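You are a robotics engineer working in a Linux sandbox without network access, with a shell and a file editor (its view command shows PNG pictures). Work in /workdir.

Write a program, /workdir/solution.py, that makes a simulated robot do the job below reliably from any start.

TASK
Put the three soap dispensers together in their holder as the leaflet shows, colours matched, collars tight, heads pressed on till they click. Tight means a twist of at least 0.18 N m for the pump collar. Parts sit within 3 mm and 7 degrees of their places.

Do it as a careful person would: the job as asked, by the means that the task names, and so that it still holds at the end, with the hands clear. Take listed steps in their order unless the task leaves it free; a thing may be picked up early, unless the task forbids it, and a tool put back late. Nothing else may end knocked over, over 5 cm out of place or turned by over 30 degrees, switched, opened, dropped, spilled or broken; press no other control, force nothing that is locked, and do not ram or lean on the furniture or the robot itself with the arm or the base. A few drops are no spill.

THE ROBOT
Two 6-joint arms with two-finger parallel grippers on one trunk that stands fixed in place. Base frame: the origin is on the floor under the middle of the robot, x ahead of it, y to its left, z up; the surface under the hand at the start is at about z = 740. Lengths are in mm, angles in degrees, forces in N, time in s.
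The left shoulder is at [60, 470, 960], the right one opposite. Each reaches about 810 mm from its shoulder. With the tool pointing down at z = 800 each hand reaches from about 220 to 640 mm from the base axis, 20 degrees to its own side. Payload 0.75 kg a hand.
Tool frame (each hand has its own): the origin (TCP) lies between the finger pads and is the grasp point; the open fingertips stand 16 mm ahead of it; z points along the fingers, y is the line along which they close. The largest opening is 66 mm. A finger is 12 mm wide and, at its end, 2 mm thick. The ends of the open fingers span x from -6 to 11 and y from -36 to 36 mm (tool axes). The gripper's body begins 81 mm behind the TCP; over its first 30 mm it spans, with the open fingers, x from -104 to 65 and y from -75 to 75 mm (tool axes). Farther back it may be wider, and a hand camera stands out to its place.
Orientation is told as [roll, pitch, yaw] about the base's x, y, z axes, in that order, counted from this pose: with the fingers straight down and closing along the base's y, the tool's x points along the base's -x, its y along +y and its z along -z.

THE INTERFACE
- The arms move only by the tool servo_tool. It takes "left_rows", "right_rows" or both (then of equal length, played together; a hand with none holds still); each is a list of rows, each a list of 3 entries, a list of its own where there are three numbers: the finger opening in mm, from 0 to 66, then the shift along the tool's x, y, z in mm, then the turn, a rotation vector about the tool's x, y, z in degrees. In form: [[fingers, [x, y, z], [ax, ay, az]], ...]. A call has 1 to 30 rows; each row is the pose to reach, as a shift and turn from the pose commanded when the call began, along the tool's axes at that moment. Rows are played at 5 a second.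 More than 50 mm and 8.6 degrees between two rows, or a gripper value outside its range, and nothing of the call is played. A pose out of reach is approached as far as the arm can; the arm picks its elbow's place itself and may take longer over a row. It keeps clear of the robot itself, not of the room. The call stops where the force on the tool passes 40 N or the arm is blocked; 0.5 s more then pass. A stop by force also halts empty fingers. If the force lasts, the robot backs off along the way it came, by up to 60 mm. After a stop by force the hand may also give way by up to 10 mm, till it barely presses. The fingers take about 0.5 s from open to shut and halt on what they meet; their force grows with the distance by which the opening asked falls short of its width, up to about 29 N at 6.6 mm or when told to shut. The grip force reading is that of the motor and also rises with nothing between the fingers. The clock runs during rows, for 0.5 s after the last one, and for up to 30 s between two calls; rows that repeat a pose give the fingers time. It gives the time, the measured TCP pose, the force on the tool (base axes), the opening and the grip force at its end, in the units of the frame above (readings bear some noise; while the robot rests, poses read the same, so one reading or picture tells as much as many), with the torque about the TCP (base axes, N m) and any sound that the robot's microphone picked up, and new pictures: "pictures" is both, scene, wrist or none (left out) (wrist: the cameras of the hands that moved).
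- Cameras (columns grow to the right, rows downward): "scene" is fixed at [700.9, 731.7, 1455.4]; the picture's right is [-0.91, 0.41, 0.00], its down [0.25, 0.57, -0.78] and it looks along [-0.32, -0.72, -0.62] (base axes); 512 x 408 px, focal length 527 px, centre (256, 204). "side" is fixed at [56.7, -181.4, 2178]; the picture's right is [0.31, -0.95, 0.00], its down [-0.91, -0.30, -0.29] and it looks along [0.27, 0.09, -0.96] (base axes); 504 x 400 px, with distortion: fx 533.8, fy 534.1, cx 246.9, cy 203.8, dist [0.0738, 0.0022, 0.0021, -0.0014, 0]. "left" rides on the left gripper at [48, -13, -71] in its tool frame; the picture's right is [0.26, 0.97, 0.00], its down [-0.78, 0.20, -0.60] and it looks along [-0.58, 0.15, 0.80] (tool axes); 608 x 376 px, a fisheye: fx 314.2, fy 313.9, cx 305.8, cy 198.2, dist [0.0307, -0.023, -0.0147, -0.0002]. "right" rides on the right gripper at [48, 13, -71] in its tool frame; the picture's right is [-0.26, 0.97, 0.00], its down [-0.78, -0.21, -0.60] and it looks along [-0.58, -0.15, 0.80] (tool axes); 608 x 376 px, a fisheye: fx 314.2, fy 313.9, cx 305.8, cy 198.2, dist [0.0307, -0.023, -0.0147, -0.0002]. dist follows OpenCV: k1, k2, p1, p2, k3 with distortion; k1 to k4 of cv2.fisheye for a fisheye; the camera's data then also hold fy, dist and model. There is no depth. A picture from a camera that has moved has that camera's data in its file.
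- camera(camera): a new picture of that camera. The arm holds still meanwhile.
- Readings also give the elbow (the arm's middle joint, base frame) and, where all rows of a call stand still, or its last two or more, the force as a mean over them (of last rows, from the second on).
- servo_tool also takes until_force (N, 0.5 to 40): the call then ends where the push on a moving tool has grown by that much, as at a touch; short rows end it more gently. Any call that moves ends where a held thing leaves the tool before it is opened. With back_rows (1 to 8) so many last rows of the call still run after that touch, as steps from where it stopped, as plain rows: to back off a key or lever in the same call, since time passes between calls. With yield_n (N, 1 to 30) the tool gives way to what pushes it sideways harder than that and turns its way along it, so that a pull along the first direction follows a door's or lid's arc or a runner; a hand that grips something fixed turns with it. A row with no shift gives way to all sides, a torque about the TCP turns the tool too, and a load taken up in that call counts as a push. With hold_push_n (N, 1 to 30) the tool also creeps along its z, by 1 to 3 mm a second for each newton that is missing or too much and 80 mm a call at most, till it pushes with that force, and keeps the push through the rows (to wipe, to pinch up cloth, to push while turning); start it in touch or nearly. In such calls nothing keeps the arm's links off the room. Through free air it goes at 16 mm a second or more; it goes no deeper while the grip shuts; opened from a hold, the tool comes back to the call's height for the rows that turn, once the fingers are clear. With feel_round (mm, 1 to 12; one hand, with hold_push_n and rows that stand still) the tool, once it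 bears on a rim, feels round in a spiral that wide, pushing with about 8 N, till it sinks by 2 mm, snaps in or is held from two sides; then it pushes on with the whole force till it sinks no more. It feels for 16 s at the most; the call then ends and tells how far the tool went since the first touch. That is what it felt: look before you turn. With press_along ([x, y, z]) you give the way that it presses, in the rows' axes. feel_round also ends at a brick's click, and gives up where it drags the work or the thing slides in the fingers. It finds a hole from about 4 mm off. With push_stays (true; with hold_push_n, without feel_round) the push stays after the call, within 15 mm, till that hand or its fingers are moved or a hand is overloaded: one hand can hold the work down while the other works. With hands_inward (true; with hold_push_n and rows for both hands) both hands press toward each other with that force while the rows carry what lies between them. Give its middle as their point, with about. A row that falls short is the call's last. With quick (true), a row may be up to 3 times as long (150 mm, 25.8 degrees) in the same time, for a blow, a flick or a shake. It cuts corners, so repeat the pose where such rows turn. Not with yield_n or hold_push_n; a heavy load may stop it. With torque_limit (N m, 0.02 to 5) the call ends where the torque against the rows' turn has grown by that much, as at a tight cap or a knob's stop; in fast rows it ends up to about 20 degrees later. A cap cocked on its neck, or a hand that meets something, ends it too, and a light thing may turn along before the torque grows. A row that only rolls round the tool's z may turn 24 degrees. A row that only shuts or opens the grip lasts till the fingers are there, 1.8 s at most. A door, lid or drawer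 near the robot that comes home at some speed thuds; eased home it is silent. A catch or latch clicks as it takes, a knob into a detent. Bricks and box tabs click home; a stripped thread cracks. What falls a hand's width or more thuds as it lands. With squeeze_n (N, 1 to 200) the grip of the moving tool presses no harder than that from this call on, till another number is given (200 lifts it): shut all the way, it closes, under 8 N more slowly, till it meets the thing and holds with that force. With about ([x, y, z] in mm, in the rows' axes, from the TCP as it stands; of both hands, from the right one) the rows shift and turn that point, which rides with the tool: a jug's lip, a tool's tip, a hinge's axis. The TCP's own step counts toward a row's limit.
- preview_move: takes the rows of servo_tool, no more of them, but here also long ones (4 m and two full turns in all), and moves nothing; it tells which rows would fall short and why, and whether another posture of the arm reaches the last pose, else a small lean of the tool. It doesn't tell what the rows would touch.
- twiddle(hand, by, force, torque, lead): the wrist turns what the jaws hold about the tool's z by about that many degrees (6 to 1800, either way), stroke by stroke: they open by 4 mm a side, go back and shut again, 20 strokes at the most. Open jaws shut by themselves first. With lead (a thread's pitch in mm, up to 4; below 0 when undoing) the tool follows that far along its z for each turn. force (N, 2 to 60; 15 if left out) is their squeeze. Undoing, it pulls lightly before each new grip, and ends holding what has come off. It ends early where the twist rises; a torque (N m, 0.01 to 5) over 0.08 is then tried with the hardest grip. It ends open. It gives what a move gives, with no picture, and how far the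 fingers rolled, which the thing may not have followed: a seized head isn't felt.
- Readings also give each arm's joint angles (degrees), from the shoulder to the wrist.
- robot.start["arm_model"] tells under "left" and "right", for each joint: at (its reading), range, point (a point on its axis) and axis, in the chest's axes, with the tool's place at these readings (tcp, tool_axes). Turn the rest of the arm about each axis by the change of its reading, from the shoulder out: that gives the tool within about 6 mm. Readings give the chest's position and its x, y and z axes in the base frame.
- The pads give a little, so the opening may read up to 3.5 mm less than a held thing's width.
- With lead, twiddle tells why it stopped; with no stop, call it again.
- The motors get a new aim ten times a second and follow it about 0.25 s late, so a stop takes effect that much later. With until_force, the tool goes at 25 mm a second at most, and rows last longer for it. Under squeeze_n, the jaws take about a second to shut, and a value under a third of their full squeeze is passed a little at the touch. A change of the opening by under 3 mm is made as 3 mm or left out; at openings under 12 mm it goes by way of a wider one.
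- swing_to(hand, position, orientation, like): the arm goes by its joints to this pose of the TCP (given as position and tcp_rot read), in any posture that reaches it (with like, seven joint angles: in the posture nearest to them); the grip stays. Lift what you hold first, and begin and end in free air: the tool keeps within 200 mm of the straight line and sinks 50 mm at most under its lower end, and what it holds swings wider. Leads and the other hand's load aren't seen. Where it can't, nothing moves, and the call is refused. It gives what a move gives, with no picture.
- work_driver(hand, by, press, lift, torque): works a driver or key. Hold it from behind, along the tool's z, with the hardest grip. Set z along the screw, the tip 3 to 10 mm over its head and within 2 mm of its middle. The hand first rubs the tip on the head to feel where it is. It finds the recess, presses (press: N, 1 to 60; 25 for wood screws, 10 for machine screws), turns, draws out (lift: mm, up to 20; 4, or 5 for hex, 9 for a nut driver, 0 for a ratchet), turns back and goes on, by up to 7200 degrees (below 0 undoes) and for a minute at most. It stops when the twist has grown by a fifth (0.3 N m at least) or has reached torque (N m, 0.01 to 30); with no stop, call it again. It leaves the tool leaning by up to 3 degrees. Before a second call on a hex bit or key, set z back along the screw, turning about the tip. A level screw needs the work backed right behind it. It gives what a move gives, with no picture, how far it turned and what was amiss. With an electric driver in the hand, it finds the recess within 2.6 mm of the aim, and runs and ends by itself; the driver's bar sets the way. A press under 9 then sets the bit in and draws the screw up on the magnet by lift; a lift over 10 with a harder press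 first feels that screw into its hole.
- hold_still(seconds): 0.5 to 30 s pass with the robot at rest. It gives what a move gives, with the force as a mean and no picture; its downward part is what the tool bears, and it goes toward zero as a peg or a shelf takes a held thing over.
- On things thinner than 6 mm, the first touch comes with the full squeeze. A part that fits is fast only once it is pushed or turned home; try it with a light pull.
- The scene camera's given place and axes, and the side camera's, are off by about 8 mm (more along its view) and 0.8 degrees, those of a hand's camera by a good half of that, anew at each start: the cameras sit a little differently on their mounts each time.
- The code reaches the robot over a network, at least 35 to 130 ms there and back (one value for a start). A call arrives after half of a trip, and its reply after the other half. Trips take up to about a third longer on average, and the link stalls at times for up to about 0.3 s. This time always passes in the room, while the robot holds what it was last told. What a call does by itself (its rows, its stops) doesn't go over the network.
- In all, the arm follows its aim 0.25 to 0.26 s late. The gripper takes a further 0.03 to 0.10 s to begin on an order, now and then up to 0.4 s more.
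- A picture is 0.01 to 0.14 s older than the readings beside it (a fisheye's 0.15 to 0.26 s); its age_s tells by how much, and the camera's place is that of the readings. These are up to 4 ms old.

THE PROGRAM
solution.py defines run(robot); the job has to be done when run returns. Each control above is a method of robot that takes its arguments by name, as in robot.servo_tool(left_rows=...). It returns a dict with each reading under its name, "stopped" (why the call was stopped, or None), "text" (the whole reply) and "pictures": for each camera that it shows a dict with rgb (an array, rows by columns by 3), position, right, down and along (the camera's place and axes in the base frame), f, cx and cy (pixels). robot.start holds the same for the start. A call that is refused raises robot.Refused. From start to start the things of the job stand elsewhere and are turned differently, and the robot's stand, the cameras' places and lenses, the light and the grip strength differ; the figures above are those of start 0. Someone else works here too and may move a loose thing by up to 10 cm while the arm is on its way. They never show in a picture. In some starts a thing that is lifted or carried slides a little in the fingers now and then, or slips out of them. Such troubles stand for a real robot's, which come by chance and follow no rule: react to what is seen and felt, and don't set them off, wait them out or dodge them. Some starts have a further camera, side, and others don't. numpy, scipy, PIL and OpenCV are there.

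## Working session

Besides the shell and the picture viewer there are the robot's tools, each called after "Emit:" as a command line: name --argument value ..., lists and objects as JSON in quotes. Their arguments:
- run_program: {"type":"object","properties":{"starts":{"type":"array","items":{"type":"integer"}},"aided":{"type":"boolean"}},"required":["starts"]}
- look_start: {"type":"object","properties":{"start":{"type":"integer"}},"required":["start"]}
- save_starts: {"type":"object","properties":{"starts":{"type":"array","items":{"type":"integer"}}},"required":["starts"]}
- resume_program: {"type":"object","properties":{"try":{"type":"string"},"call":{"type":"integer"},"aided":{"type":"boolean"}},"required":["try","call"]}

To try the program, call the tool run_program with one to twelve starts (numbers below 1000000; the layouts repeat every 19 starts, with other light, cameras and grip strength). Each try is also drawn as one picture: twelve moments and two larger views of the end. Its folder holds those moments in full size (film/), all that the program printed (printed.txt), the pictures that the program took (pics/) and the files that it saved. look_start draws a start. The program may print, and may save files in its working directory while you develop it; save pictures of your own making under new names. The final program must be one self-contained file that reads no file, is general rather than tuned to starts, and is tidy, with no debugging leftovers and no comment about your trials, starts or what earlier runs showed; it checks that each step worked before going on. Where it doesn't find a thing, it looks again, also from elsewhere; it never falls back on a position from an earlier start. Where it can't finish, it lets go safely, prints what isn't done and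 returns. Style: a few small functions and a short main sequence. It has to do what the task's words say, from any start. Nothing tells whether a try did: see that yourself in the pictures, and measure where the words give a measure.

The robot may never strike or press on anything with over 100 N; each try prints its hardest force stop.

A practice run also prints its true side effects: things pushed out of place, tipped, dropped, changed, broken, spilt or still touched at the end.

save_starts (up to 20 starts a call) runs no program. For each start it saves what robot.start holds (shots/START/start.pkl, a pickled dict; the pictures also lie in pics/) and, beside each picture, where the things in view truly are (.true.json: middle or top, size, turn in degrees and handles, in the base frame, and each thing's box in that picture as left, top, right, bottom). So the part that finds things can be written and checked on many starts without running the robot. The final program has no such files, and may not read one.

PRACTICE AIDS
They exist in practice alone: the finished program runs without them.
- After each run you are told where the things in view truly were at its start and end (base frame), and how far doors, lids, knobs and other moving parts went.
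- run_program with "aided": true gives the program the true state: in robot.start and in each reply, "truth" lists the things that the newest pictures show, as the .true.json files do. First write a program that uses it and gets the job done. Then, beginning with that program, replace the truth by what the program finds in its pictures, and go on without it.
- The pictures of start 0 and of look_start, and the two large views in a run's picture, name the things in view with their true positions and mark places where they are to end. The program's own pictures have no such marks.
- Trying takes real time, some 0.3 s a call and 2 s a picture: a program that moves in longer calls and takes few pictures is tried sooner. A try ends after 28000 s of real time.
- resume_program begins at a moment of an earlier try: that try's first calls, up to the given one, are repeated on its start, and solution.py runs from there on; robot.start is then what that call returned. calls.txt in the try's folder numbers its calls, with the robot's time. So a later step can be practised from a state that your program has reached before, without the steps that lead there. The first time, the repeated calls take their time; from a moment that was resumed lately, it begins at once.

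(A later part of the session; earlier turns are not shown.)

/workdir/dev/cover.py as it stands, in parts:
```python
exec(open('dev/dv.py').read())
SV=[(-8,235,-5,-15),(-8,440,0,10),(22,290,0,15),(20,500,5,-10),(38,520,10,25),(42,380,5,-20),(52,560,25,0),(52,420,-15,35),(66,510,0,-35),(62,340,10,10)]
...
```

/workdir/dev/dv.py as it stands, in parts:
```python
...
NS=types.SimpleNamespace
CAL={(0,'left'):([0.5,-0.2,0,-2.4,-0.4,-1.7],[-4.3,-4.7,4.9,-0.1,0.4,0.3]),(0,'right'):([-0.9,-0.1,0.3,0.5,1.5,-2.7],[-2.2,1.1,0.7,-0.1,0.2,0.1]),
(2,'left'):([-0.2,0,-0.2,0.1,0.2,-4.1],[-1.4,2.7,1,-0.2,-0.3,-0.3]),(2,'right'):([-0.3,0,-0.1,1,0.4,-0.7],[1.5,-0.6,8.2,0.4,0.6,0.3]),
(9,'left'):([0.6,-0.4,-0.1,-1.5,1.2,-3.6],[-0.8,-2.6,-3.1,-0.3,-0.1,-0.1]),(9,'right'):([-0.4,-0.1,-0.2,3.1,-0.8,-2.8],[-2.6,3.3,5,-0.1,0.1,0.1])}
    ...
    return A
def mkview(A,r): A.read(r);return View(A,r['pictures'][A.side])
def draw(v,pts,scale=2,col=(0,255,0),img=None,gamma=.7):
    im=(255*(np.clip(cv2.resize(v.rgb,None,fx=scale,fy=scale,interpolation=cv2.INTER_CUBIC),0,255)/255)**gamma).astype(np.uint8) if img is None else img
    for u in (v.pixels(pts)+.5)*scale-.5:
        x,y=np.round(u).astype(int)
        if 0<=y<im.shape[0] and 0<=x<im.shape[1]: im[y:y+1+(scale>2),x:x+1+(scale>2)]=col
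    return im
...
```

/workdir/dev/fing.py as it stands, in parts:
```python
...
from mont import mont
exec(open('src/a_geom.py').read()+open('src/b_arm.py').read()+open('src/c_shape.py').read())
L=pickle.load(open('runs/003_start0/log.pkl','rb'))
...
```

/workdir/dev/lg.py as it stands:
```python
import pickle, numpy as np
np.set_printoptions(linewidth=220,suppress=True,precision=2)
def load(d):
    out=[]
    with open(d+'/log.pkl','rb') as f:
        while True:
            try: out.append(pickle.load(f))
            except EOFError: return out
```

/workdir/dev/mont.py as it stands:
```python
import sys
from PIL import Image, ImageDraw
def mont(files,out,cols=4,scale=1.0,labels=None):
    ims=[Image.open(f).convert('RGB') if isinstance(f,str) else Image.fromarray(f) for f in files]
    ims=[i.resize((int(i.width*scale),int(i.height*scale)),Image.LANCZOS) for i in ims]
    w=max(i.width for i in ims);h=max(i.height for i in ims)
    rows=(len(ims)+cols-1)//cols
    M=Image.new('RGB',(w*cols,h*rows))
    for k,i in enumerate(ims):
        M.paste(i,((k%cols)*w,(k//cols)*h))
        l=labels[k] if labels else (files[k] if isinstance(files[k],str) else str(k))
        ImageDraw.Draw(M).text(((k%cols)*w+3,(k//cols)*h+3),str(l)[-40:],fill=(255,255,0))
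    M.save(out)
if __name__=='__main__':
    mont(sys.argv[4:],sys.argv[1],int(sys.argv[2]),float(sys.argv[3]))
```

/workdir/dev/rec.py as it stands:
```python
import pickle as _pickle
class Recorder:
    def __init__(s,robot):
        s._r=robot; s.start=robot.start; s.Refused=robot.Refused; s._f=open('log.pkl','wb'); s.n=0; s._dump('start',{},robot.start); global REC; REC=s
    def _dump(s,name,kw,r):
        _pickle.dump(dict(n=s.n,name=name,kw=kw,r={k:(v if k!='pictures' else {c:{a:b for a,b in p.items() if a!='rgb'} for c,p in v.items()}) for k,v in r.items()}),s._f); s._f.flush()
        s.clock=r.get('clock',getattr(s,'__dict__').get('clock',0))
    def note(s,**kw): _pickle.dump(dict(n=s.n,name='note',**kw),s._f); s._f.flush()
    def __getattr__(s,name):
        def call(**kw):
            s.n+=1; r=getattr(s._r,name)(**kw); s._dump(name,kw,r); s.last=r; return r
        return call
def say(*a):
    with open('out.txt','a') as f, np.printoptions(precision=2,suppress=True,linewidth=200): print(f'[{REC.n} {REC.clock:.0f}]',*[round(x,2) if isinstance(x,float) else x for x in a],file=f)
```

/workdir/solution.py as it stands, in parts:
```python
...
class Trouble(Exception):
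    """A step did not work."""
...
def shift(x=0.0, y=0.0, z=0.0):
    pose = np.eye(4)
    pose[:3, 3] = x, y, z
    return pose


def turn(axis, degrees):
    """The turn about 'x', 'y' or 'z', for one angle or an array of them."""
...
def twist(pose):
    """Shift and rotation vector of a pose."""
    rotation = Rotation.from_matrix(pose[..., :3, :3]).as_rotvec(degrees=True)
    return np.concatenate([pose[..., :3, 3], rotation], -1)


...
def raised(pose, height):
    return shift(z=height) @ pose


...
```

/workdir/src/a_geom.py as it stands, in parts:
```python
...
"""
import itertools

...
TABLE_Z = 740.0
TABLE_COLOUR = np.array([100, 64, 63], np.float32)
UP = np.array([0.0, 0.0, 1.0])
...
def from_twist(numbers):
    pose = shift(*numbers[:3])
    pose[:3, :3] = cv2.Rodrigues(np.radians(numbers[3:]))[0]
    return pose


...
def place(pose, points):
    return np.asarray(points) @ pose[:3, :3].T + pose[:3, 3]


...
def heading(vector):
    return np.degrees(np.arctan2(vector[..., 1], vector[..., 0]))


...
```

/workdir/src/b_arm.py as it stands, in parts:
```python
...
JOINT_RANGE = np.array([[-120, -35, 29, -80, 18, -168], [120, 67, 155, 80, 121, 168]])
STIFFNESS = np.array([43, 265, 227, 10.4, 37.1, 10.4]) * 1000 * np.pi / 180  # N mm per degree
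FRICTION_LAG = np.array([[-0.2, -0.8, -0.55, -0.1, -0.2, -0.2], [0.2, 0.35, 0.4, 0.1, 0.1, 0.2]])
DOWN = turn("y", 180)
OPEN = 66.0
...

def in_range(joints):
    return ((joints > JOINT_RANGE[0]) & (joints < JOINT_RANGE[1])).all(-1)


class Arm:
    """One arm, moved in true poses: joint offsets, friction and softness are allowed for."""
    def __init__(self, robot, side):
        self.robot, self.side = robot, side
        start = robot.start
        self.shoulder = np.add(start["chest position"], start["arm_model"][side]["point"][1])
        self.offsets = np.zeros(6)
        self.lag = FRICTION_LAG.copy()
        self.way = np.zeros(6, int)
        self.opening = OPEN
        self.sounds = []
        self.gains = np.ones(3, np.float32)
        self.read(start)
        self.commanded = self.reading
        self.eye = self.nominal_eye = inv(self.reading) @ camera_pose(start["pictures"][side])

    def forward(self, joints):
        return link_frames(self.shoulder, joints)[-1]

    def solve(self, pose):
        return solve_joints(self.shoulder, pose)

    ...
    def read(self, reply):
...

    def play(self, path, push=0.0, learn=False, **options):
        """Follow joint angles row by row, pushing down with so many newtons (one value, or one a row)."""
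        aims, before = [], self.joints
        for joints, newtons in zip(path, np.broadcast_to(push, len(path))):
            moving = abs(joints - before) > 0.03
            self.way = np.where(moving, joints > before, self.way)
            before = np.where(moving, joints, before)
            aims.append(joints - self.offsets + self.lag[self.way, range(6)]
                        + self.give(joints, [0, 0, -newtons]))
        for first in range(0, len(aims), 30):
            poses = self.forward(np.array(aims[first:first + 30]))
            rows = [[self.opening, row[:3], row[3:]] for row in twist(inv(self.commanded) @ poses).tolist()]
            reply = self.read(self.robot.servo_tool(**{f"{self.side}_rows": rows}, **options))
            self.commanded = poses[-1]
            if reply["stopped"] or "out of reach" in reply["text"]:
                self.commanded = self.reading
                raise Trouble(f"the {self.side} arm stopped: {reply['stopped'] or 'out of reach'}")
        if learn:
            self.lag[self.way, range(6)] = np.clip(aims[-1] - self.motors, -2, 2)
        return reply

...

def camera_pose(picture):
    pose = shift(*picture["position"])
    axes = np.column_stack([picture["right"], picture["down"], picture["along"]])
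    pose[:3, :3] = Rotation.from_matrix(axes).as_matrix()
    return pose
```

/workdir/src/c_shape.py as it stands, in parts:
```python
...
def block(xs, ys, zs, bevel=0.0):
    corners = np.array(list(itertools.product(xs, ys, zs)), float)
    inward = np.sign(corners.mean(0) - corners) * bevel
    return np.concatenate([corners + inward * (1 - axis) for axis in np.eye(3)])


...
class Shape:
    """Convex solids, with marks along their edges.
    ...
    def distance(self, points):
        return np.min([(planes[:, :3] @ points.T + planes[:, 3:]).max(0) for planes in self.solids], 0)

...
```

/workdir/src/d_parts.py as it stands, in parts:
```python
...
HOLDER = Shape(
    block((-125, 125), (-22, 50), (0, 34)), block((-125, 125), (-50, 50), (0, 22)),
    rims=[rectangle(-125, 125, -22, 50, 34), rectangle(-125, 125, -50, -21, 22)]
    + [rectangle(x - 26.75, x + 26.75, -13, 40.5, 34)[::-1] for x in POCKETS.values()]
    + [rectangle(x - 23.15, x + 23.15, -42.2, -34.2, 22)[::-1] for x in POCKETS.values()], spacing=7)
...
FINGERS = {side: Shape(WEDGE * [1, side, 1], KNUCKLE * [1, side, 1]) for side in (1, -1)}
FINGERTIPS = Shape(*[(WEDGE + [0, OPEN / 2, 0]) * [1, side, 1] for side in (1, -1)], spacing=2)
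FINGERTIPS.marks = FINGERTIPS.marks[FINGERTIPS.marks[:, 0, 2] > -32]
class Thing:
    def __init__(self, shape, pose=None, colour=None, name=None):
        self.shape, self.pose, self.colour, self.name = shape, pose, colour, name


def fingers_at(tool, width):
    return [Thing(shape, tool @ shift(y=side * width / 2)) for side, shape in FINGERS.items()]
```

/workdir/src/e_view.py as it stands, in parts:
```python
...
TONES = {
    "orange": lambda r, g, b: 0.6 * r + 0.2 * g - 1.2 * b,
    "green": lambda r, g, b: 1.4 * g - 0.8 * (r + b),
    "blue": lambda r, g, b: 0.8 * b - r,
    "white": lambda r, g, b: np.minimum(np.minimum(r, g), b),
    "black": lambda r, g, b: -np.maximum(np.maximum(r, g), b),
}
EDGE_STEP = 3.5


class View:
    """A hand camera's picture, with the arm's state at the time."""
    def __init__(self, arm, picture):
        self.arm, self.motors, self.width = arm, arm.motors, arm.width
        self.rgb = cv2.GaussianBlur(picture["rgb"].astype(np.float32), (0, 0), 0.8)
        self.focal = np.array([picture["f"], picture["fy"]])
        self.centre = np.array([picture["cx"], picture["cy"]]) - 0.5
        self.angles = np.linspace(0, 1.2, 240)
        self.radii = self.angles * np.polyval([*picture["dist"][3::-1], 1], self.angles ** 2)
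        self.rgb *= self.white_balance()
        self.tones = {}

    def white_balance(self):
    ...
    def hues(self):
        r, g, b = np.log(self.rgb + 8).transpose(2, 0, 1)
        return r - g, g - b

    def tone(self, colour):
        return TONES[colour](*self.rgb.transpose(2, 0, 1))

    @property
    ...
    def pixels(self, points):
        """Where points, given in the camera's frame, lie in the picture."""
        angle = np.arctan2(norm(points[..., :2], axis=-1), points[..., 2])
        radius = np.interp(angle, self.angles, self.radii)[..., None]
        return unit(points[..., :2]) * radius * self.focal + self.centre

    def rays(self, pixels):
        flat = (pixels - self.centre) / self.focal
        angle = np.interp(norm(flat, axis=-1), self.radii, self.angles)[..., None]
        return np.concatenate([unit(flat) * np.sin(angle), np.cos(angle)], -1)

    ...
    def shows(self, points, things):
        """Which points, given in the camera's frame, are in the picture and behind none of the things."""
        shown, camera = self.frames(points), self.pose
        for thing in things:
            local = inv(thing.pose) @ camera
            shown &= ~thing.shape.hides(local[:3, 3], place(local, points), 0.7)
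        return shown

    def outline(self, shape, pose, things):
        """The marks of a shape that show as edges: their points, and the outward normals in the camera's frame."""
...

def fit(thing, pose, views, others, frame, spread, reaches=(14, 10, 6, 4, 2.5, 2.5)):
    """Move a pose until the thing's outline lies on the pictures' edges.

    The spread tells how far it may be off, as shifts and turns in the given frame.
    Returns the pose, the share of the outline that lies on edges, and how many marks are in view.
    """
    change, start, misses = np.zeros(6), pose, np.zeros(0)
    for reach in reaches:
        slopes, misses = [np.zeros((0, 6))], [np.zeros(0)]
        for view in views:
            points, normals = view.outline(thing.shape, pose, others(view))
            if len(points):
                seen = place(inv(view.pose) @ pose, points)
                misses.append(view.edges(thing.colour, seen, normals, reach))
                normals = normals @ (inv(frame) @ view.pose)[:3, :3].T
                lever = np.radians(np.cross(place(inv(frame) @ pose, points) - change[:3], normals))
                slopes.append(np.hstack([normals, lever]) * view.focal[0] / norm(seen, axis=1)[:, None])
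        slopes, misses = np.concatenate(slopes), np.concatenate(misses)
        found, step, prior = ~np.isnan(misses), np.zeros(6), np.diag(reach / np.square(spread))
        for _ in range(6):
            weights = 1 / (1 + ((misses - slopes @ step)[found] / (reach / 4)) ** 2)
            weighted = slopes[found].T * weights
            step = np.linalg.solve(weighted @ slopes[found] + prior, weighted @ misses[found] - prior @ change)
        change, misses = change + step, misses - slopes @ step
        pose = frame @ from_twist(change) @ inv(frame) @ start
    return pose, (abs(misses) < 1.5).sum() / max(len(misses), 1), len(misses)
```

```bash
cd /workdir && python - <<'E'
s=open('src/b_arm.py').read()
s=s.replace("FRICTION_LAG = np.array([[-0.2, -0.8, -0.55, -0.1, -0.2, -0.2], [0.2, 0.35, 0.4, 0.1, 0.1, 0.2]])\n",
"FRICTION = np.array([0.2, 0.65, 0.5, 0.15, 0.2, 0.2])  # how far the joints trail their aims\nSAG = np.array([0, 0.35, 0, 0, 0, 0])\nSHAKE = np.array([0.4, 1.1, 0.85, 0.4, 0.4, 0.5])\n")
s=s.replace("        self.lag = FRICTION_LAG.copy()\n        self.way = np.zeros(6, int)\n","")
a=s.index("    def play(");b=s.index("def camera_pose")
s=s[:a]+'''    def play(self, path, **options):
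        """Aim at these joint angles, row by row."""
        for first in range(0, len(path), 30):
            poses = self.forward(np.array(path[first:first + 30]) - self.offsets - SAG)
            rows = [[self.opening, row[:3], row[3:]] for row in twist(inv(self.commanded) @ poses).tolist()]
            reply = self.read(self.robot.servo_tool(**{f"{self.side}_rows": rows}, **options))
            self.commanded = poses[-1]
            if reply["stopped"] or "out of reach" in reply["text"]:
                self.rest()
                raise Trouble(f"the {self.side} arm stopped: {reply['stopped'] or 'out of reach'}")

    def rest(self):
        """Take it that the arm aims at where it stands."""
        self.commanded = self.forward(self.motors - SAG)

    def line(self, start, goal, speed):
        """Joint angles, one set a row, that take the tool straight to the goal and ease it in."""
        first, last = self.solve(start), self.solve(goal)
        if np.isnan(first + last).any():
            raise Trouble(f"out of the {self.side} arm's reach")
        for count in itertools.count(1):
            share = np.linspace(0, 1, count + 1)[:, None]
            share = share ** 2 * (3 - 2 * share)
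            swung = first + share * (last - first)
            poses = self.forward(swung)
            poses[:, :3, 3] = start[:3, 3] + share * (goal - start)[:3, 3]
            path = self.solve(poses) if in_range(self.solve(poses), 8).all() else swung
            steps = twist(inv(self.forward(path[:-1])) @ self.forward(path[1:]))
            if norm(steps[:, :3], axis=1).max() < speed / 5 and norm(steps[:, 3:], axis=1).max() < 7:
                return path

    def move(self, *goals, speed=200.0):
        """Go through poses in free air, leading each joint by its friction."""
        legs = [self.line(start, goal, speed)[1:] for start, goal in zip((self.pose,) + goals, goals)]
        path = np.concatenate([[self.joints]] + legs)
        lead, aims = np.zeros(6), []
        for before, joints in zip(path, path[1:]):
            lead = np.clip(lead + 2 * (joints - before), -FRICTION, FRICTION)
            aims.append(joints + lead)
        self.play([path[0]] + aims)

    def settle(self, goal, within):
        """Shake the friction out of the joints until the tool stands this near to the goal."""
        for _ in range(4):
            self.play(self.solve(goal) + shaking(np.linspace(1.2, 0, 11)))
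            self.rest()
            if norm((goal - self.pose)[:3, 3] * [1, 1, 0.6]) < within:
                break

    def fingers(self, opening, **options):
        self.opening = float(min(opening, OPEN))
        rows = [[self.opening, [0, 0, 0], [0, 0, 0]]] * 3
        self.read(self.robot.servo_tool(**{f"{self.side}_rows": rows}, **options))

    def look(self):
        self.read(self.robot.hold_still(seconds=0.5))
        return View(self, self.robot.camera(camera=self.side)["pictures"][self.side])


def shaking(strengths):
    """Small swings of the joints, one set a row; the sideways ones run a quarter beat ahead."""
    beat = np.arange(len(strengths))[:, None] + [1, 0, 2, 1, 0, 0]
    return np.array(strengths)[:, None] * (-1) ** (beat // 2) * SHAKE


'''+s[b:]
s=s.replace('''def in_range(joints):
    return ((joints > JOINT_RANGE[0]) & (joints < JOINT_RANGE[1])).all(-1)''','''def in_range(joints, slack=0.0):
    return ((joints > JOINT_RANGE[0] - slack) & (joints < JOINT_RANGE[1] + slack)).all(-1)''')
open('src/b_arm.py','w').write(s)
s=open('dev/rec.py').read()
s=s.replace("{c:{a:b for a,b in p.items() if a!='rgb'} for c,p in v.items()}","{c:{a:(b if a!='rgb' else cv2.imencode('.png',b)[1]) for a,b in p.items()} for c,p in v.items()}")
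s=s.replace("s.n=0; ","s.n=0; s.truth=[]; ").replace("        s.clock=r.get","        s.truth=r.get('truth') or s.truth\n        s.clock=r.get")
open('dev/rec.py','w').write(s)
s=open('dev/dv.py').read()
s=s.replace("def mkview(A,r): A.read(r);return View(A,r['pictures'][A.side])","""def dec(p): return p if p['rgb'].ndim==3 else dict(p,rgb=cv2.imdecode(p['rgb'],1))
def mkview(A,r): A.read(r);return View(A,dec(r['pictures'][A.side]))
def logviews(d,upto=10**9):
    L=load(d);st=dict(L[0]['r']);st['pictures']={k:dec(p) for k,p in st['pictures'].items()};AR={s:Arm(NS(start=st),s) for s in ('left','right')};V=[]
    for l in L:
        if l['name']=='note' or l['n']>upto: continue
        for s,A in AR.items():
            if s+'_position' in l['r']: A.read(l['r'])
            if s in l['r'].get('pictures',{}): v=View(A,dec(l['r']['pictures'][s]));v.n=l['n'];v.truth=l['r'].get('truth');V.append(v)
    return L,AR,V""")
open('dev/dv.py','w').write(s)
E
cat > dev/x_survey.py <<'E'
SV=[(-8,235,-5,-15),(-8,440,0,10),(22,270,-5,15),(20,500,5,-10),(38,520,10,25),(42,380,5,-20),(48,630,30,0),(52,420,-15,35),(66,510,0,-35),(62,300,0,10)]
def sp(A,az,r,tilt,roll):
    k=1 if A.side=='right' else -1
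    return shift(*A.shoulder[:2],1000)@turn('z',k*az)@shift(r)@turn('y',-tilt)@turn('x',k*roll/3)@turn('z',k*roll)@DOWN
def tp(p,yaw=0,tilt=0): return shift(*p)@turn('z',yaw)@turn('y',-tilt)@DOWN
def run(robot):
    robot=Recorder(robot)
    L=Arm(robot,'left'); R=Arm(robot,'right')
    L.move(sp(L,*SV[0]))
    for p in SV[::-1]: R.move(sp(R,*p));R.look()
    for p in SV: L.move(sp(L,*p));L.look()
    R.move(tp([300,-170,1020],75,45))
    for yaw in (-15,-105):
        L.move(tp([350,40,880],yaw));R.look()
    L.move(sp(L,*SV[0]))
    for p,y in (([350,-100,930],50),([300,-200,930],0),([380,-30,930],90),([450,-300,930],0)):
        g=tp(p,y);R.move(g);e=[(R.pose-g)[:3,3]]
        for k in range(4): R.settle(g,99);e.append((R.pose-g)[:3,3])
        g=raised(g,-20);R.move(g,speed=40);e.append((R.pose-g)[:3,3])
        say(*[x.round(1) for x in e])
E
cat > dev/mk.sh <<'E'
#!/bin/bash
cd /workdir; cat src/*.py > solution.py; [ -n "$1" ] && cat dev/rec.py "$@" >> solution.py; python -m py_compile solution.py
E
chmod +x dev/mk.sh; dev/mk.sh dev/x_survey.py; df -h /workdir | tail -1
```

```text
/dev/vda        252G  1.7G   80G   3% /
```

Emit:
run_program --starts '[0,1,3,13]' --aided true

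```text
start 0: the program ran to its end; ended at 176 s after 93 calls; force stops 0; side effects: none; picture: runs/007_start0/film.png
truly, at the start (base frame, mm): cream holder middle [421.0, -76.0, 757.0], turned -88.0 degrees; orange bottle middle [386.0, 387.0, 785.0], turned -75.0 degrees; pump insert middle [461.0, -263.0, 803.0], turned 88.0 degrees; orange name plate middle [356.0, 175.0, 761.0], turned -75.0 degrees; green bottle middle [435.0, 238.0, 785.0], turned -67.0 degrees; pump insert middle [460.0, -308.0, 803.0], turned 88.0 degrees; green name plate middle [321.0, 303.0, 761.0], turned -75.0 degrees; blue bottle middle [565.0, -64.0, 785.0], turned 1.0 degrees; pump insert middle [459.0, -353.0, 803.0], turned 88.0 degrees; blue name plate middle [338.0, 239.0, 761.0], turned -75.0 degrees; pump collar middle [311.0, -64.0, 748.0], turned -111.0 degrees; orange pump head middle [298.0, -193.0, 749.0], turned 143.0 degrees; pump collar middle [658.0, -377.0, 748.0], turned 178.0 degrees; green pump head middle [307.0, 66.0, 749.0], turned 112.0 degrees; pump collar middle [595.0, -268.0, 748.0], turned -99.0 degrees; blue pump head middle [309.0, -311.0, 749.0], turned -146.0 degrees
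truly, at the end (base frame, mm): cream holder middle [421.0, -76.0, 757.0], turned -88.0 degrees; orange bottle middle [386.0, 387.0, 785.0], turned -75.0 degrees; pump insert middle [461.0, -263.0, 803.0], turned 88.0 degrees; orange name plate middle [356.0, 175.0, 761.0], turned -75.0 degrees; green bottle middle [435.0, 238.0, 785.0], turned -67.0 degrees; pump insert middle [460.0, -308.0, 803.0], turned 88.0 degrees; green name plate middle [321.0, 303.0, 761.0], turned -75.0 degrees; blue bottle middle [565.0, -64.0, 785.0], turned 1.0 degrees; pump insert middle [459.0, -353.0, 803.0], turned 88.0 degrees; blue name plate middle [338.0, 239.0, 761.0], turned -75.0 degrees; pump collar middle [311.0, -64.0, 748.0], turned -111.0 degrees; orange pump head middle [298.0, -193.0, 749.0], turned 143.0 degrees; pump collar middle [658.0, -377.0, 748.0], turned 178.0 degrees; green pump head middle [307.0, 66.0, 749.0], turned 112.0 degrees; pump collar middle [595.0, -268.0, 748.0], turned -99.0 degrees; blue pump head middle [309.0, -311.0, 749.0], turned -146.0 degrees

start 1: the program ran to its end; ended at 174 s after 93 calls; force stops 0; side effects: none; picture: runs/007_start1/film.png
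truly, at the start (base frame, mm): cream holder middle [500.0, -125.0, 757.0], turned 78.0 degrees; orange bottle middle [455.0, 263.0, 785.0], turned -67.0 degrees; pump insert middle [532.0, -309.0, 803.0], turned 94.0 degrees; orange name plate middle [345.0, 127.0, 761.0], turned -94.0 degrees; green bottle middle [459.0, 78.0, 785.0], turned -8.0 degrees; pump insert middle [535.0, -354.0, 803.0], turned 94.0 degrees; green name plate middle [356.0, 258.0, 761.0], turned -94.0 degrees; blue bottle middle [538.0, 231.0, 785.0], turned -82.0 degrees; pump insert middle [538.0, -399.0, 803.0], turned 94.0 degrees; blue name plate middle [350.0, 192.0, 761.0], turned -94.0 degrees; pump collar middle [310.0, -521.0, 748.0], turned -143.0 degrees; orange pump head middle [271.0, -155.0, 749.0], turned -2.0 degrees; pump collar middle [264.0, -322.0, 748.0], turned 180.0 degrees; green pump head middle [342.0, -9.0, 749.0], turned 92.0 degrees; pump collar middle [351.0, -243.0, 748.0], turned -83.0 degrees; blue pump head middle [280.0, -224.0, 749.0], turned 97.0 degrees
truly, at the end (base frame, mm): cream holder middle [500.0, -125.0, 757.0], turned 78.0 degrees; orange bottle middle [455.0, 263.0, 785.0], turned -67.0 degrees; pump insert middle [532.0, -309.0, 803.0], turned 94.0 degrees; orange name plate middle [345.0, 127.0, 761.0], turned -94.0 degrees; green bottle middle [459.0, 78.0, 785.0], turned -8.0 degrees; pump insert middle [535.0, -354.0, 803.0], turned 94.0 degrees; green name plate middle [356.0, 258.0, 761.0], turned -94.0 degrees; blue bottle middle [538.0, 231.0, 785.0], turned -82.0 degrees; pump insert middle [538.0, -399.0, 803.0], turned 94.0 degrees; blue name plate middle [350.0, 192.0, 761.0], turned -94.0 degrees; pump collar middle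 [310.0, -521.0, 748.0], turned -143.0 degrees; orange pump head middle [271.0, -155.0, 749.0], turned -2.0 degrees; pump collar middle [264.0, -322.0, 748.0], turned 180.0 degrees; green pump head middle [342.0, -9.0, 749.0], turned 92.0 degrees; pump collar middle [351.0, -243.0, 748.0], turned -83.0 degrees; blue pump head middle [280.0, -224.0, 749.0], turned 97.0 degrees

start 3: the program ran to its end; ended at 175 s after 93 calls; force stops 0; side effects: none; picture: runs/007_start3/film.png
truly, at the start (base frame, mm): cream holder middle [502.0, -61.0, 757.0], turned -172.0 degrees; orange bottle middle [321.0, 231.0, 785.0], turned 115.0 degrees; pump insert middle [520.0, -256.0, 803.0], turned 78.0 degrees; orange name plate middle [408.0, 203.0, 761.0], turned -102.0 degrees; green bottle middle [598.0, 110.0, 785.0], turned 30.0 degrees; pump insert middle [511.0, -300.0, 803.0], turned 78.0 degrees; green name plate middle [435.0, 332.0, 761.0], turned -102.0 degrees; blue bottle middle [572.0, 330.0, 785.0], turned 57.0 degrees; pump insert middle [502.0, -344.0, 803.0], turned 78.0 degrees; blue name plate middle [421.0, 268.0, 761.0], turned -102.0 degrees; pump collar middle [596.0, -165.0, 748.0], turned 176.0 degrees; orange pump head middle [375.0, -369.0, 749.0], turned -153.0 degrees; pump collar middle [328.0, -142.0, 748.0], turned 96.0 degrees; green pump head middle [392.0, -165.0, 749.0], turned -62.0 degrees; pump collar middle [410.0, -244.0, 748.0], turned 47.0 degrees; blue pump head middle [342.0, -234.0, 749.0], turned 111.0 degrees
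truly, at the end (base frame, mm): cream holder middle [502.0, -61.0, 757.0], turned -172.0 degrees; orange bottle middle [321.0, 231.0, 785.0], turned 115.0 degrees; pump insert middle [520.0, -256.0, 803.0], turned 78.0 degrees; orange name plate middle [408.0, 203.0, 761.0], turned -102.0 degrees; green bottle middle [598.0, 110.0, 785.0], turned 30.0 degrees; pump insert middle [511.0, -300.0, 803.0], turned 78.0 degrees; green name plate middle [435.0, 332.0, 761.0], turned -102.0 degrees; blue bottle middle [572.0, 330.0, 785.0], turned 57.0 degrees; pump insert middle [502.0, -344.0, 803.0], turned 78.0 degrees; blue name plate middle [421.0, 268.0, 761.0], turned -102.0 degrees; pump collar middle [596.0, -165.0, 748.0], turned 176.0 degrees; orange pump head middle [375.0, -369.0, 749.0], turned -153.0 degrees; pump collar middle [328.0, -142.0, 748.0], turned 96.0 degrees; green pump head middle [392.0, -165.0, 749.0], turned -62.0 degrees; pump collar middle [410.0, -244.0, 748.0], turned 47.0 degrees; blue pump head middle [342.0, -234.0, 749.0], turned 111.0 degrees

start 13: the program ran to its end; ended at 180 s after 93 calls; force stops 0; side effects: none; picture: runs/007_start13/film.png
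truly, at the start (base frame, mm): cream holder middle [356.0, -34.0, 757.0], turned 99.0 degrees; orange bottle middle [516.0, -15.0, 785.0], turned 120.0 degrees; pump insert middle [435.0, -257.0, 803.0], turned 82.0 degrees; orange name plate middle [392.0, 175.0, 761.0], turned -92.0 degrees; green bottle middle [561.0, 295.0, 785.0], turned 128.0 degrees; pump insert middle [428.0, -302.0, 803.0], turned 82.0 degrees; green name plate middle [398.0, 307.0, 761.0], turned -92.0 degrees; blue bottle middle [497.0, 125.0, 785.0], turned 49.0 degrees; pump insert middle [422.0, -346.0, 803.0], turned 82.0 degrees; blue name plate middle [395.0, 241.0, 761.0], turned -92.0 degrees; pump collar middle [603.0, -81.0, 748.0], turned -118.0 degrees; orange pump head middle [590.0, -436.0, 749.0], turned -8.0 degrees; pump collar middle [336.0, -409.0, 748.0], turned -173.0 degrees; green pump head middle [542.0, -376.0, 749.0], turned 65.0 degrees; pump collar middle [586.0, -241.0, 748.0], turned -110.0 degrees; blue pump head middle [522.0, -115.0, 749.0], turned 74.0 degrees
truly, at the end (base frame, mm): cream holder middle [356.0, -34.0, 757.0], turned 99.0 degrees; orange bottle middle [516.0, -15.0, 785.0], turned 120.0 degrees; pump insert middle [435.0, -257.0, 803.0], turned 82.0 degrees; orange name plate middle [392.0, 175.0, 761.0], turned -92.0 degrees; green bottle middle [561.0, 295.0, 785.0], turned 128.0 degrees; pump insert middle [428.0, -302.0, 803.0], turned 82.0 degrees; green name plate middle [398.0, 307.0, 761.0], turned -92.0 degrees; blue bottle middle [497.0, 125.0, 785.0], turned 49.0 degrees; pump insert middle [422.0, -346.0, 803.0], turned 82.0 degrees; blue name plate middle [395.0, 241.0, 761.0], turned -92.0 degrees; pump collar middle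 [603.0, -81.0, 748.0], turned -118.0 degrees; orange pump head middle [590.0, -436.0, 749.0], turned -8.0 degrees; pump collar middle [336.0, -409.0, 748.0], turned -173.0 degrees; green pump head middle [542.0, -376.0, 749.0], turned 65.0 degrees; pump collar middle [586.0, -241.0, 748.0], turned -110.0 degrees; blue pump head middle [522.0, -115.0, 749.0], turned 74.0 degrees
```

```bash
cd /workdir && cat runs/007_start{0,1}/out.txt; cat > dev/hand.py <<'E'
exec(open('dev/dv.py').read())
L,AR,V=logviews('runs/007_start0')
for s,A in AR.items(): A.offsets=np.array(CAL[0,s][0]);A.eye=A.nominal_eye@from_twist(CAL[0,s][1])
B=Shape(block((-32,32),(-56,56),(-125,-66)),block((-104,0),(-23,23),(-125,-81)),block((30,65),(-33,7),(-105,-68)),block((-35,35),(-40,40),(-230,-125)))
ims=[]
for v in V[-2:]:
    AR['left'].read(L[v.n-1]['r']);T=AR['left'].pose
    ims.append(draw(v,np.concatenate([place(inv(v.pose)@t.pose,t.shape.points) for t in fingers_at(T,66)+[Thing(B,T)]]),2,gamma=.45)[:,200:1000])
mont(ims,'v/a.png',2)
E
python dev/hand.py
```

```text
[75 125] [ 1.7 -1.   0.8] [-0.8 -0.9  0.9] [1.2 1.3 0.3] [-0.1 -2.6 -2.1] [1.5 2.  1.4] [-0.9 -1.6  1.6]
[81 141] [-2.3  0.6  0.3] [-1.9 -1.7 -0. ] [1.1 3.  1.2] [-0.6 -1.6  0.8] [-0.   0.8 -0.4] [-0.5  0.2 -0.4]
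[87 159] [ 0.6 -0.4 -2.6] [-0.1 -0.5 -6.5] [1.  1.6 2.1] [-1.4 -1.8  0.7] [ 1.   0.4 -1.5] [-0.1  0.4  0.8]
[93 176] [-1.1  0.7 -1.9] [-0.6  0.9  0.7] [-2.5 -0.7 -2.7] [-0.   0.4  1.1] [-0.5  0.4  0.7] [1.8 0.  0.7]
[75 123] [0.5 0.8 0.1] [ 0.  -0.6  0.9] [-0.2 -0.6 -2.2] [0.5 0.7 0.5] [ 0.3 -0.1 -0.2] [-0.1 -0.3  1.2]
[81 139] [0.3 1.  0.7] [-0.3 -0.2  0.8] [1.1 1.2 0.2] [-1.6 -0.5 -0.4] [ 0.6 -1.2  0.1] [-0.   0.5 -0.2]
[87 157] [ 1.9  0.6 -0.6] [ 0.5  0.9 -2.4] [0.7 0.8 1.5] [-1.3 -1.7 -6. ] [0.1 2.4 3.3] [ 0.1 -1.1  1.9]
[93 174] [-2.2  0.3  2. ] [-1.  -1.   1.1] [-0.9  0.3 -0.3] [ 1.2 -0.1 -0.2] [1.  0.4 0.9] [-2.2 -0.7  0.3]
```

View /workdir/v/a.png

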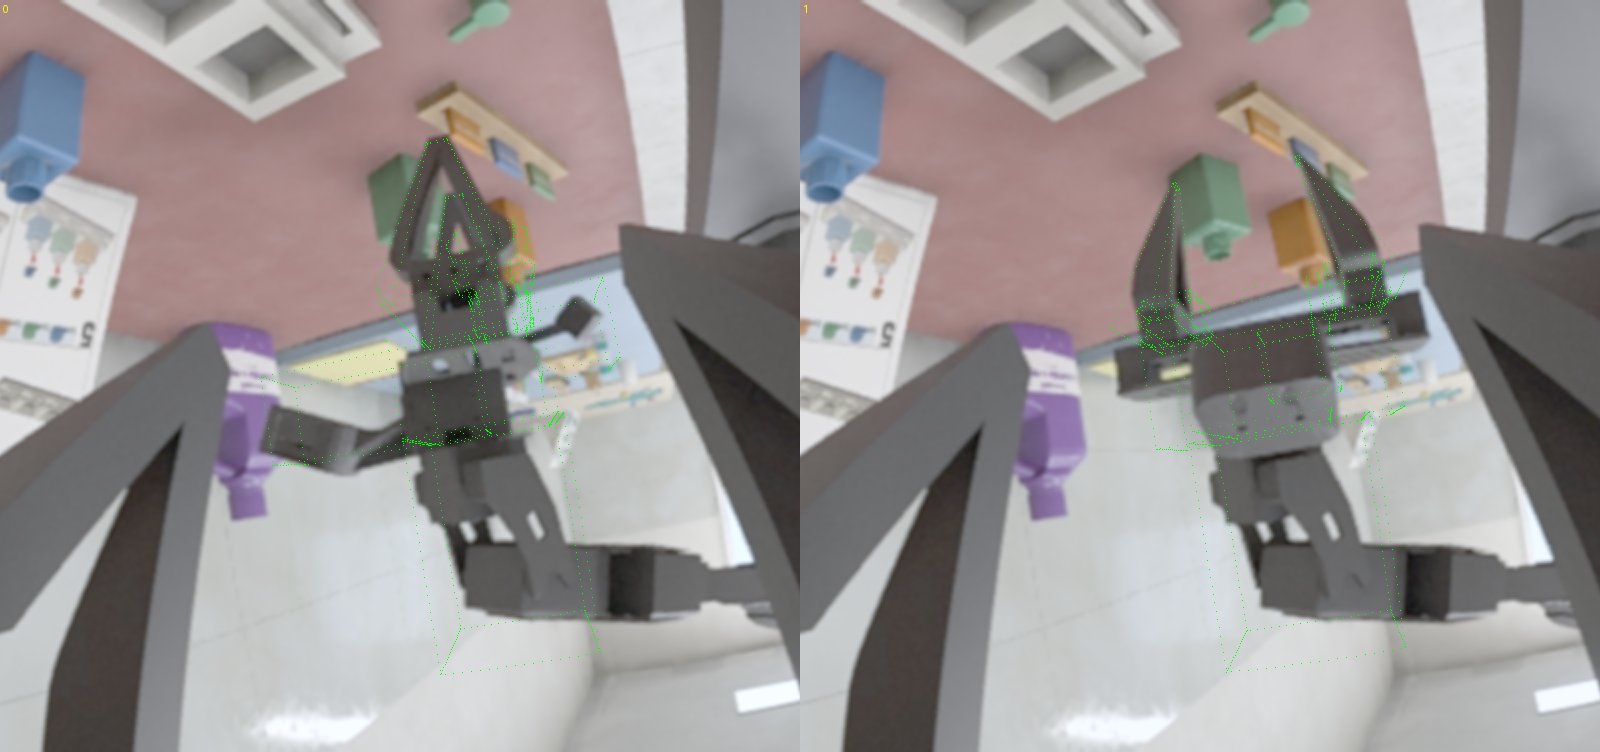

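```bash
cd /workdir && python - <<'E'
import sys; sys.path.insert(0,'dev')
from lg import *
import cv2
L=[l for l in load('runs/006_start2') if l['name']=='note' and l['tag']=='sweep']
qc=np.array([l['qc'] for l in L]);q=np.array([l['q'] for l in L]);q0=qc[0].copy()
im=np.full((560,1260,3),255,np.uint8)
for j in range(6):
    o=np.array([j%3*420+140,j//3*280+190]);s=np.array([100,-62])
    for g in (-1,0,1,2): cv2.line(im,o+s*[-1,g],o+s*[2,g],(220,220,220));cv2.line(im,o+s*[g,-1],o+s*[g,2],(220,220,220))
    cv2.line(im,o-s,o+2*s,(0,200,0))
    P=(o+s*np.c_[qc[:,j]-q0[j],q[:,j]-q0[j]]).astype(np.int32);cv2.polylines(im,[P],False,(255,0,0))
    for p in P: cv2.circle(im,p,2,(0,0,255),-1)
cv2.imwrite('v/a.png',im)
E
```

```text
(no output)
```

View /workdir/v/a.png

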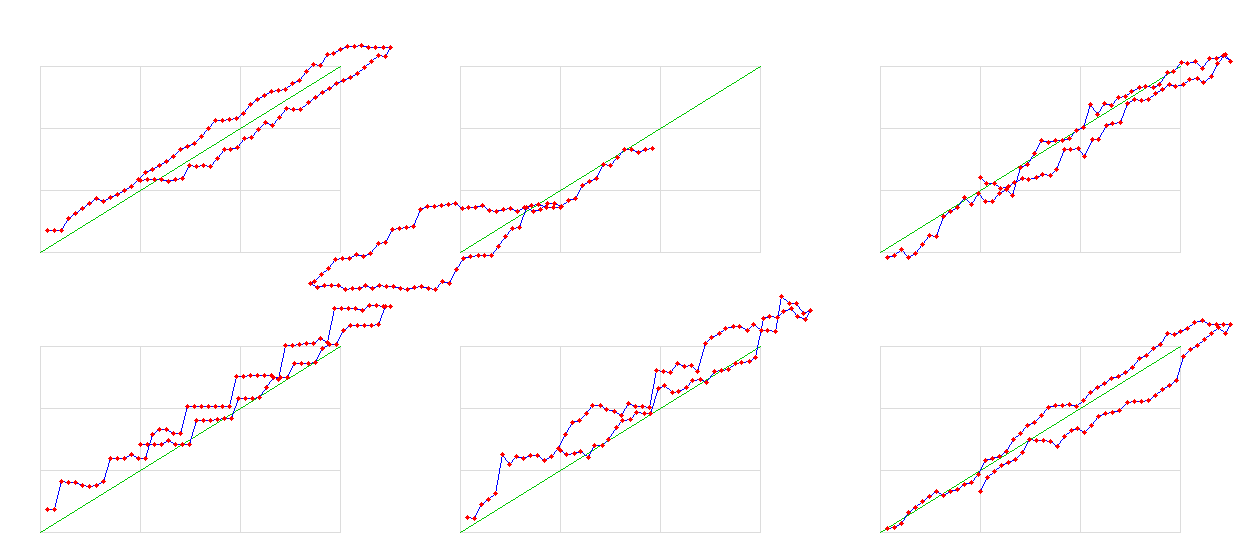

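```bash
cd /workdir
python - <<'E'
s=open('src/d_parts.py').read()
s=s.replace('''FINGERTIPS = ''','''PALM = Shape(block((-18, 22), (-76, 76), (-86, -60)), block((-28, 36), (-38, 38), (-220, -80)),
             block((-109, 0), (-24, 24), (-132, -82)), block((30, 66), (-25, 25), (-92, -68)), spacing=8)
FINGERTIPS = ''')
s=s.replace('''        self.shape, self.pose, self.colour, self.name = shape, pose, colour, name
''','''        self.shape, self.pose, self.colour, self.name = shape, pose, colour, name

    @property
    def middle(self):
        return place(self.pose, self.shape.middle)

    def at(self, pose):
        return Thing(self.shape, pose, self.colour, self.name)

    def gap(self, others, enough=30.0):
        """The distance to the nearest of the other things, up to what is enough."""
        for other in others:
            if norm(self.middle - other.middle) < self.shape.radius + other.shape.radius + enough:
                between = inv(other.pose) @ self.pose
                enough = min(enough, other.shape.distance(place(between, self.shape.points)).min(),
                             self.shape.distance(place(inv(between), other.shape.points)).min())
        return enough
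''')
open('src/d_parts.py','w').write(s)
s=open('src/e_view.py').read()
s=s.replace('''EDGE_STEP = 3.5
''','''HUES = {  # ranges of log(red / green), log(green / blue) and brightness
    "orange": ((0.33, 0.52, 50), (2, 3, 999)),
    "green": ((-2, 0.07, 25), (-0.08, 2, 999)),
    "blue": ((-2, -2, 25), (-0.12, -0.22, 999)),
    "white": ((-0.17, -0.15, 58), (0.14, 0.19, 999)),
    "table": ((0.24, -0.1, 30), (0.6, 0.13, 180)),
}
EDGE_STEP = 3.5
''')
s=s.replace("        self.tones = {}\n","")
s=s.replace('''    def tone(self, colour):
        return TONES[colour](*self.rgb.transpose(2, 0, 1))
''','''    def mask(self, colour):
        return cv2.inRange(np.dstack([*self.hues(), self.rgb.max(2)]), *HUES[colour])

    @functools.cache
    def blobs(self, colour):
        """The outlines, in pixels, of the patches of a colour."""
        mask = cv2.morphologyEx(self.mask(colour), cv2.MORPH_OPEN, np.ones((3, 3)))
        outlines = cv2.findContours(mask, cv2.RETR_EXTERNAL, cv2.CHAIN_APPROX_SIMPLE)[0]
        return [outline[:, 0] for outline in outlines if cv2.contourArea(outline) > 60]
''')
s=s.replace('''        """Which points, given in the camera's frame, are in the picture and behind none of the things."""''','''        """Which points, given in the camera's frame, are in the picture and behind no finger or thing."""''')
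s=s.replace('''        for thing in things:
            local''','''        for thing in [] if things is None else things + fingers_at(self.tool, self.width):
            local''')
s=s.replace("def fit(thing, pose, views, others,","def fit(thing, views, others,").replace("change, start, misses = np.zeros(6), pose, np.zeros(0)","change, pose, misses = np.zeros(6), thing.pose, np.zeros(0)").replace("inv(frame) @ start","inv(frame) @ thing.pose").replace("others(view)","others")
s=s.replace('''    Returns the pose, the share of the outline that lies on edges, and how many marks are in view.''','''    Returns the pose and the share of the outline that lies on edges, which is low if little of it shows.''')
s=s.replace("(abs(misses) < 1.5).sum() / max(len(misses), 1), len(misses)","(abs(misses) < 1.5).sum() / max(len(misses), 20)")
s+='''def extents(pixels):
    """Widths of a set of pixels in six directions, and its centre."""
    along = pixels @ turn("z", np.arange(0, 180, 30))[:, :2, 0].T
    return np.ptp(along, axis=-2), (along.min(-2) + along.max(-2))[..., [0, 3]] / 2


def guesses(thing, view, rests):
    """Poses at which a thing would cover a patch of its colour, each with how badly the sizes differ."""
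    camera = view.pose

    def spot(pixel, height):
        ray = view.rays(pixel) @ camera[:3, :3].T
        return camera[:3, 3] + ray * (height - camera[2, 3]) / np.minimum(ray[..., 2:], -0.01)

    for (poses, floor), blob in itertools.product(rests, view.blobs(thing.colour)):
        marks = thing.shape.marks[::3, 0]
        marks = marks[place(poses[0], marks)[:, 2] >= floor]
        (widths, centre), height = extents(blob), place(poses[0], marks)[:, 2].mean()
        target = spot(centre, height)
        if not (abs(target[:2] - TABLE_MIDDLE) < TABLE_HALF).all():
            continue
        poses = poses.copy()
        poses[:, :2, 3] = (target - poses[:, :3, :3] @ marks.mean(0))[:, :2]
        seen = inv(camera) @ poses
        sizes, centres = extents(view.pixels(marks @ seen[:, :3, :3].transpose(0, 2, 1) + seen[:, None, :3, 3]))
        poses[:, :3, 3] += target - spot(centres, height)
        errors = (abs(sizes - widths).mean(1) + 2) / widths.mean()
        yield from [(errors[k], poses[k], view) for k in np.argsort(errors)[:4] if errors[k] < 0.45]


'''
open('src/e_view.py','w').write(s)
s=open('src/a_geom.py').read()
s=s.replace("import itertools","import functools\nimport itertools").replace("TABLE_COLOUR =","TABLE_MIDDLE, TABLE_HALF = np.array([520, 0]), np.array([310, 700])\nTABLE_COLOUR =")
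open('src/a_geom.py','w').write(s)
E
cat > src/f_calib.py <<'E'
# ---------------------------------------------------------------- calibration

def calibrate_camera(arm, views):
    """Find how the camera sits on the hand from the open fingers' outline."""
    tries = [(*fit(Thing(FINGERTIPS, view.tool @ shift(x, y), "black"), [view], None, view.pose,
                   (6, 6, 6, 0.3, 0.3, 0.3), (30, 20, 14, 10, 6, 4, 2.5, 2.5)), view)
             for view in views for x in (-4, 4) for y in (-4, 4)]
    changes = [twist(inv(arm.eye) @ inv(tool) @ view.pose) for tool, share, view in tries if share > 0.9]
    if not changes:
        raise Trouble(f"the {arm.side} camera does not show the fingers")
    arm.eye = arm.eye @ from_twist(np.median(changes, axis=0))


def sight_holder(view, guess=None, others=()):
    """The holder's pose in the camera's frame, from this picture alone, or None."""
    holder = Thing(HOLDER, guess, "white")
    ranked = sorted(guesses(holder, view, [(spun(shift(z=TABLE_Z), 10), TABLE_Z)]), key=lambda item: item[0])
    starts = [pose for _, pose, _ in ranked[:4]] if guess is None else [guess]
    for start in starts:
        pose, share = fit(holder.at(start), [view], list(others), start, (20, 20, 10, 4, 4, 10),
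                          (20, 14, 10, 8, 6, 4, 2.5, 2.5) if guess is None else (10, 6, 4, 2.5, 2.5))
        if share > 0.8 and len(view.outline(HOLDER, pose, list(others))[0]) > 0.45 * len(HOLDER.marks):
            return inv(view.pose) @ pose
    return None


def calibrate_joints(arms, stands):
    """Set the joint offsets so that all sightings of the holder, listed by where it stood, agree."""
    def errors(numbers):
        for arm, own in zip(arms, numbers[:24].reshape(2, 12)):
            arm.offsets, arm.eye = own[:6], arm.mount @ from_twist(own[6:])
        misses = [numbers[:24] / np.tile([0.7, 0.5, 0.5, 3, 3, 3, 0.7, 0.7, 0.7, 0.4, 0.4, 0.4], 2)]
        for sightings in stands:
            poses = np.array([view.pose @ seen for view, seen in sightings])
            weights = [[300 / norm(seen[:3, 3])] for _, seen in sightings]
            misses.append((twist(inv(flat_mean(poses)) @ poses) * weights * [2, 2, 1.5, 5, 6, 7]).ravel())
        return np.concatenate(misses)

    errors(least_squares(errors, np.zeros(24), loss="soft_l1", diff_step=None, max_nfev=25).x)


def flat_mean(poses):
    mean = poses.mean(0)
    return shift(*mean[:2, 3], TABLE_Z) @ turn("z", heading(mean[:3, 0]))


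def spun(pose, step, period=360):
    """A pose turned about the vertical in steps."""
    return turn("z", np.arange(0, period, step)) @ pose


E
sed -i 's/    arm.eye = arm.eye @ from_twist(np.median/    arm.eye = arm.mount = arm.eye @ from_twist(np.median/' src/f_calib.py
cat > dev/t_cal.py <<'E'
exec(open('dev/dv.py').read())
import time
def calib(d,upto=67):
    L,AR,V=logviews(d,upto);t=time.time()
    for A in AR.values(): calibrate_camera(A,[v for v in V if v.arm is A][::4])
    S=[(v,sight_holder(v)) for v in V];a=''.join('.x'[s is not None] for v,s in S);S=[x for x in S if x[1] is not None]
    calibrate_joints(list(AR.values()),[S]);H=flat_mean(np.array([v.pose@s for v,s in S]))
    S=[(v,sight_holder(v,H)) for v in V];b=''.join('.x'[s is not None] for v,s in S);S=[x for x in S if x[1] is not None]
    calibrate_joints(list(AR.values()),[S]);P=np.array([v.pose@s for v,s in S]);H=flat_mean(P)
    print(d,a,b,twist(H),twist(inv(H)@P).std(0),round(time.time()-t))
    for A in AR.values(): print('  ',A.offsets,twist(inv(A.nominal_eye)@A.eye))
    return L,AR,V,H
if __name__=='__main__':
  ims=[]
  for s in (0,1,3,13):
    L,AR,V,H=calib(f'runs/007_start{s}')
    pickle.dump(({k:(A.offsets,A.eye) for k,A in AR.items()},H),open(f'dev/cal{s}.pkl','wb'))
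    X,Y=np.meshgrid(np.arange(900,150,-2),np.arange(800,-801,-2),indexing='ij');G=np.stack([X,Y,X*0+740],-1).reshape(-1,3);acc=0;cnt=0;bare=0
    for v in V:
        c=place(inv(v.pose),G);ok=v.shows(c,[]).reshape(X.shape)*(300/norm(c,axis=1).reshape(X.shape))**6;u=v.pixels(c).astype(np.float32).reshape(*X.shape,2)
        acc=acc+cv2.remap(v.rgb,u,None,1)*ok[...,None];cnt=cnt+ok;bare=bare+(ok>0)*(cv2.remap(cv2.erode(v.mask('table'),None),u,None,0)>0)
    im=np.clip(acc/(cnt[...,None]+1e-9),0,255).astype(np.uint8);im[cv2.morphologyEx((bare>0).astype(np.uint8),cv2.MORPH_GRADIENT,np.ones((2,2)))>0]=(255,255,0);im[::50,::5]=0;im[::5,::50]=0;ims.append(im)
  mont(ims,'v/a.png',2)
E
python dev/t_cal.py
```

```text
runs/007_start0 xx.xx.x..x.......x.xxx. xxxxx.xx.x......xx.xxx. [418.71 -78.97 740.     0.     0.   -88.76] [0.35 0.45 0.72 0.19 0.16 0.06] 3
   [ 0.36 -0.14 -0.03 -2.33 -0.36 -1.01] [-3.08 -4.62  4.67  0.    0.56 -0.06]
   [-0.68 -0.24  0.32  0.55  1.36 -2.24] [-1.63  0.4   1.33 -0.11  0.11 -0.15]
runs/007_start1 .x.x..x..x......x...xx. .x.xx.xxxx......x.xxxx. [ 500.41 -122.39  740.      0.      0.     78.35] [0.48 0.31 0.54 0.18 0.16 0.09] 3
   [-0.48  0.43 -0.79  1.91  1.08 -3.04] [ 0.41  1.75 -2.41  0.43  0.06 -0.45]
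   [ 0.68  0.21 -0.01 -0.87 -1.1  -2.37] [-2.6   2.99  5.17 -0.26  0.07  0.46]
runs/007_start3 .x.x..xx.x......x...... .x.x..xxxx....x.x...xxx [ 500.17  -62.62  740.     -0.     -0.   -172.75] [0.44 1.17 1.25 0.25 0.24 0.2 ] 3
   [-1.18  0.37 -0.12  2.49 -0.97  1.46] [-1.75  2.01  5.99 -0.41 -0.32  0.02]
   [-0.3  -0.03  0.38  0.    0.29 -4.05] [-5.89  1.82  4.15  0.03  0.3   0.03]
runs/007_start13 xxxxx.x..........x.xxx. xxxxx.xx........xx.xxx. [353.07 -37.4  740.     0.     0.    98.05] [0.31 0.31 0.69 0.29 0.09 0.09] 3
   [ 1.   -0.42  0.06 -4.29 -0.52  1.72] [-0.96  1.05 -3.55 -0.15  0.05 -0.23]
   [ 0.01  0.21 -0.01 -1.63  2.05 -1.42] [-0.29  2.23  7.15  0.31  0.01  0.1 ]
```

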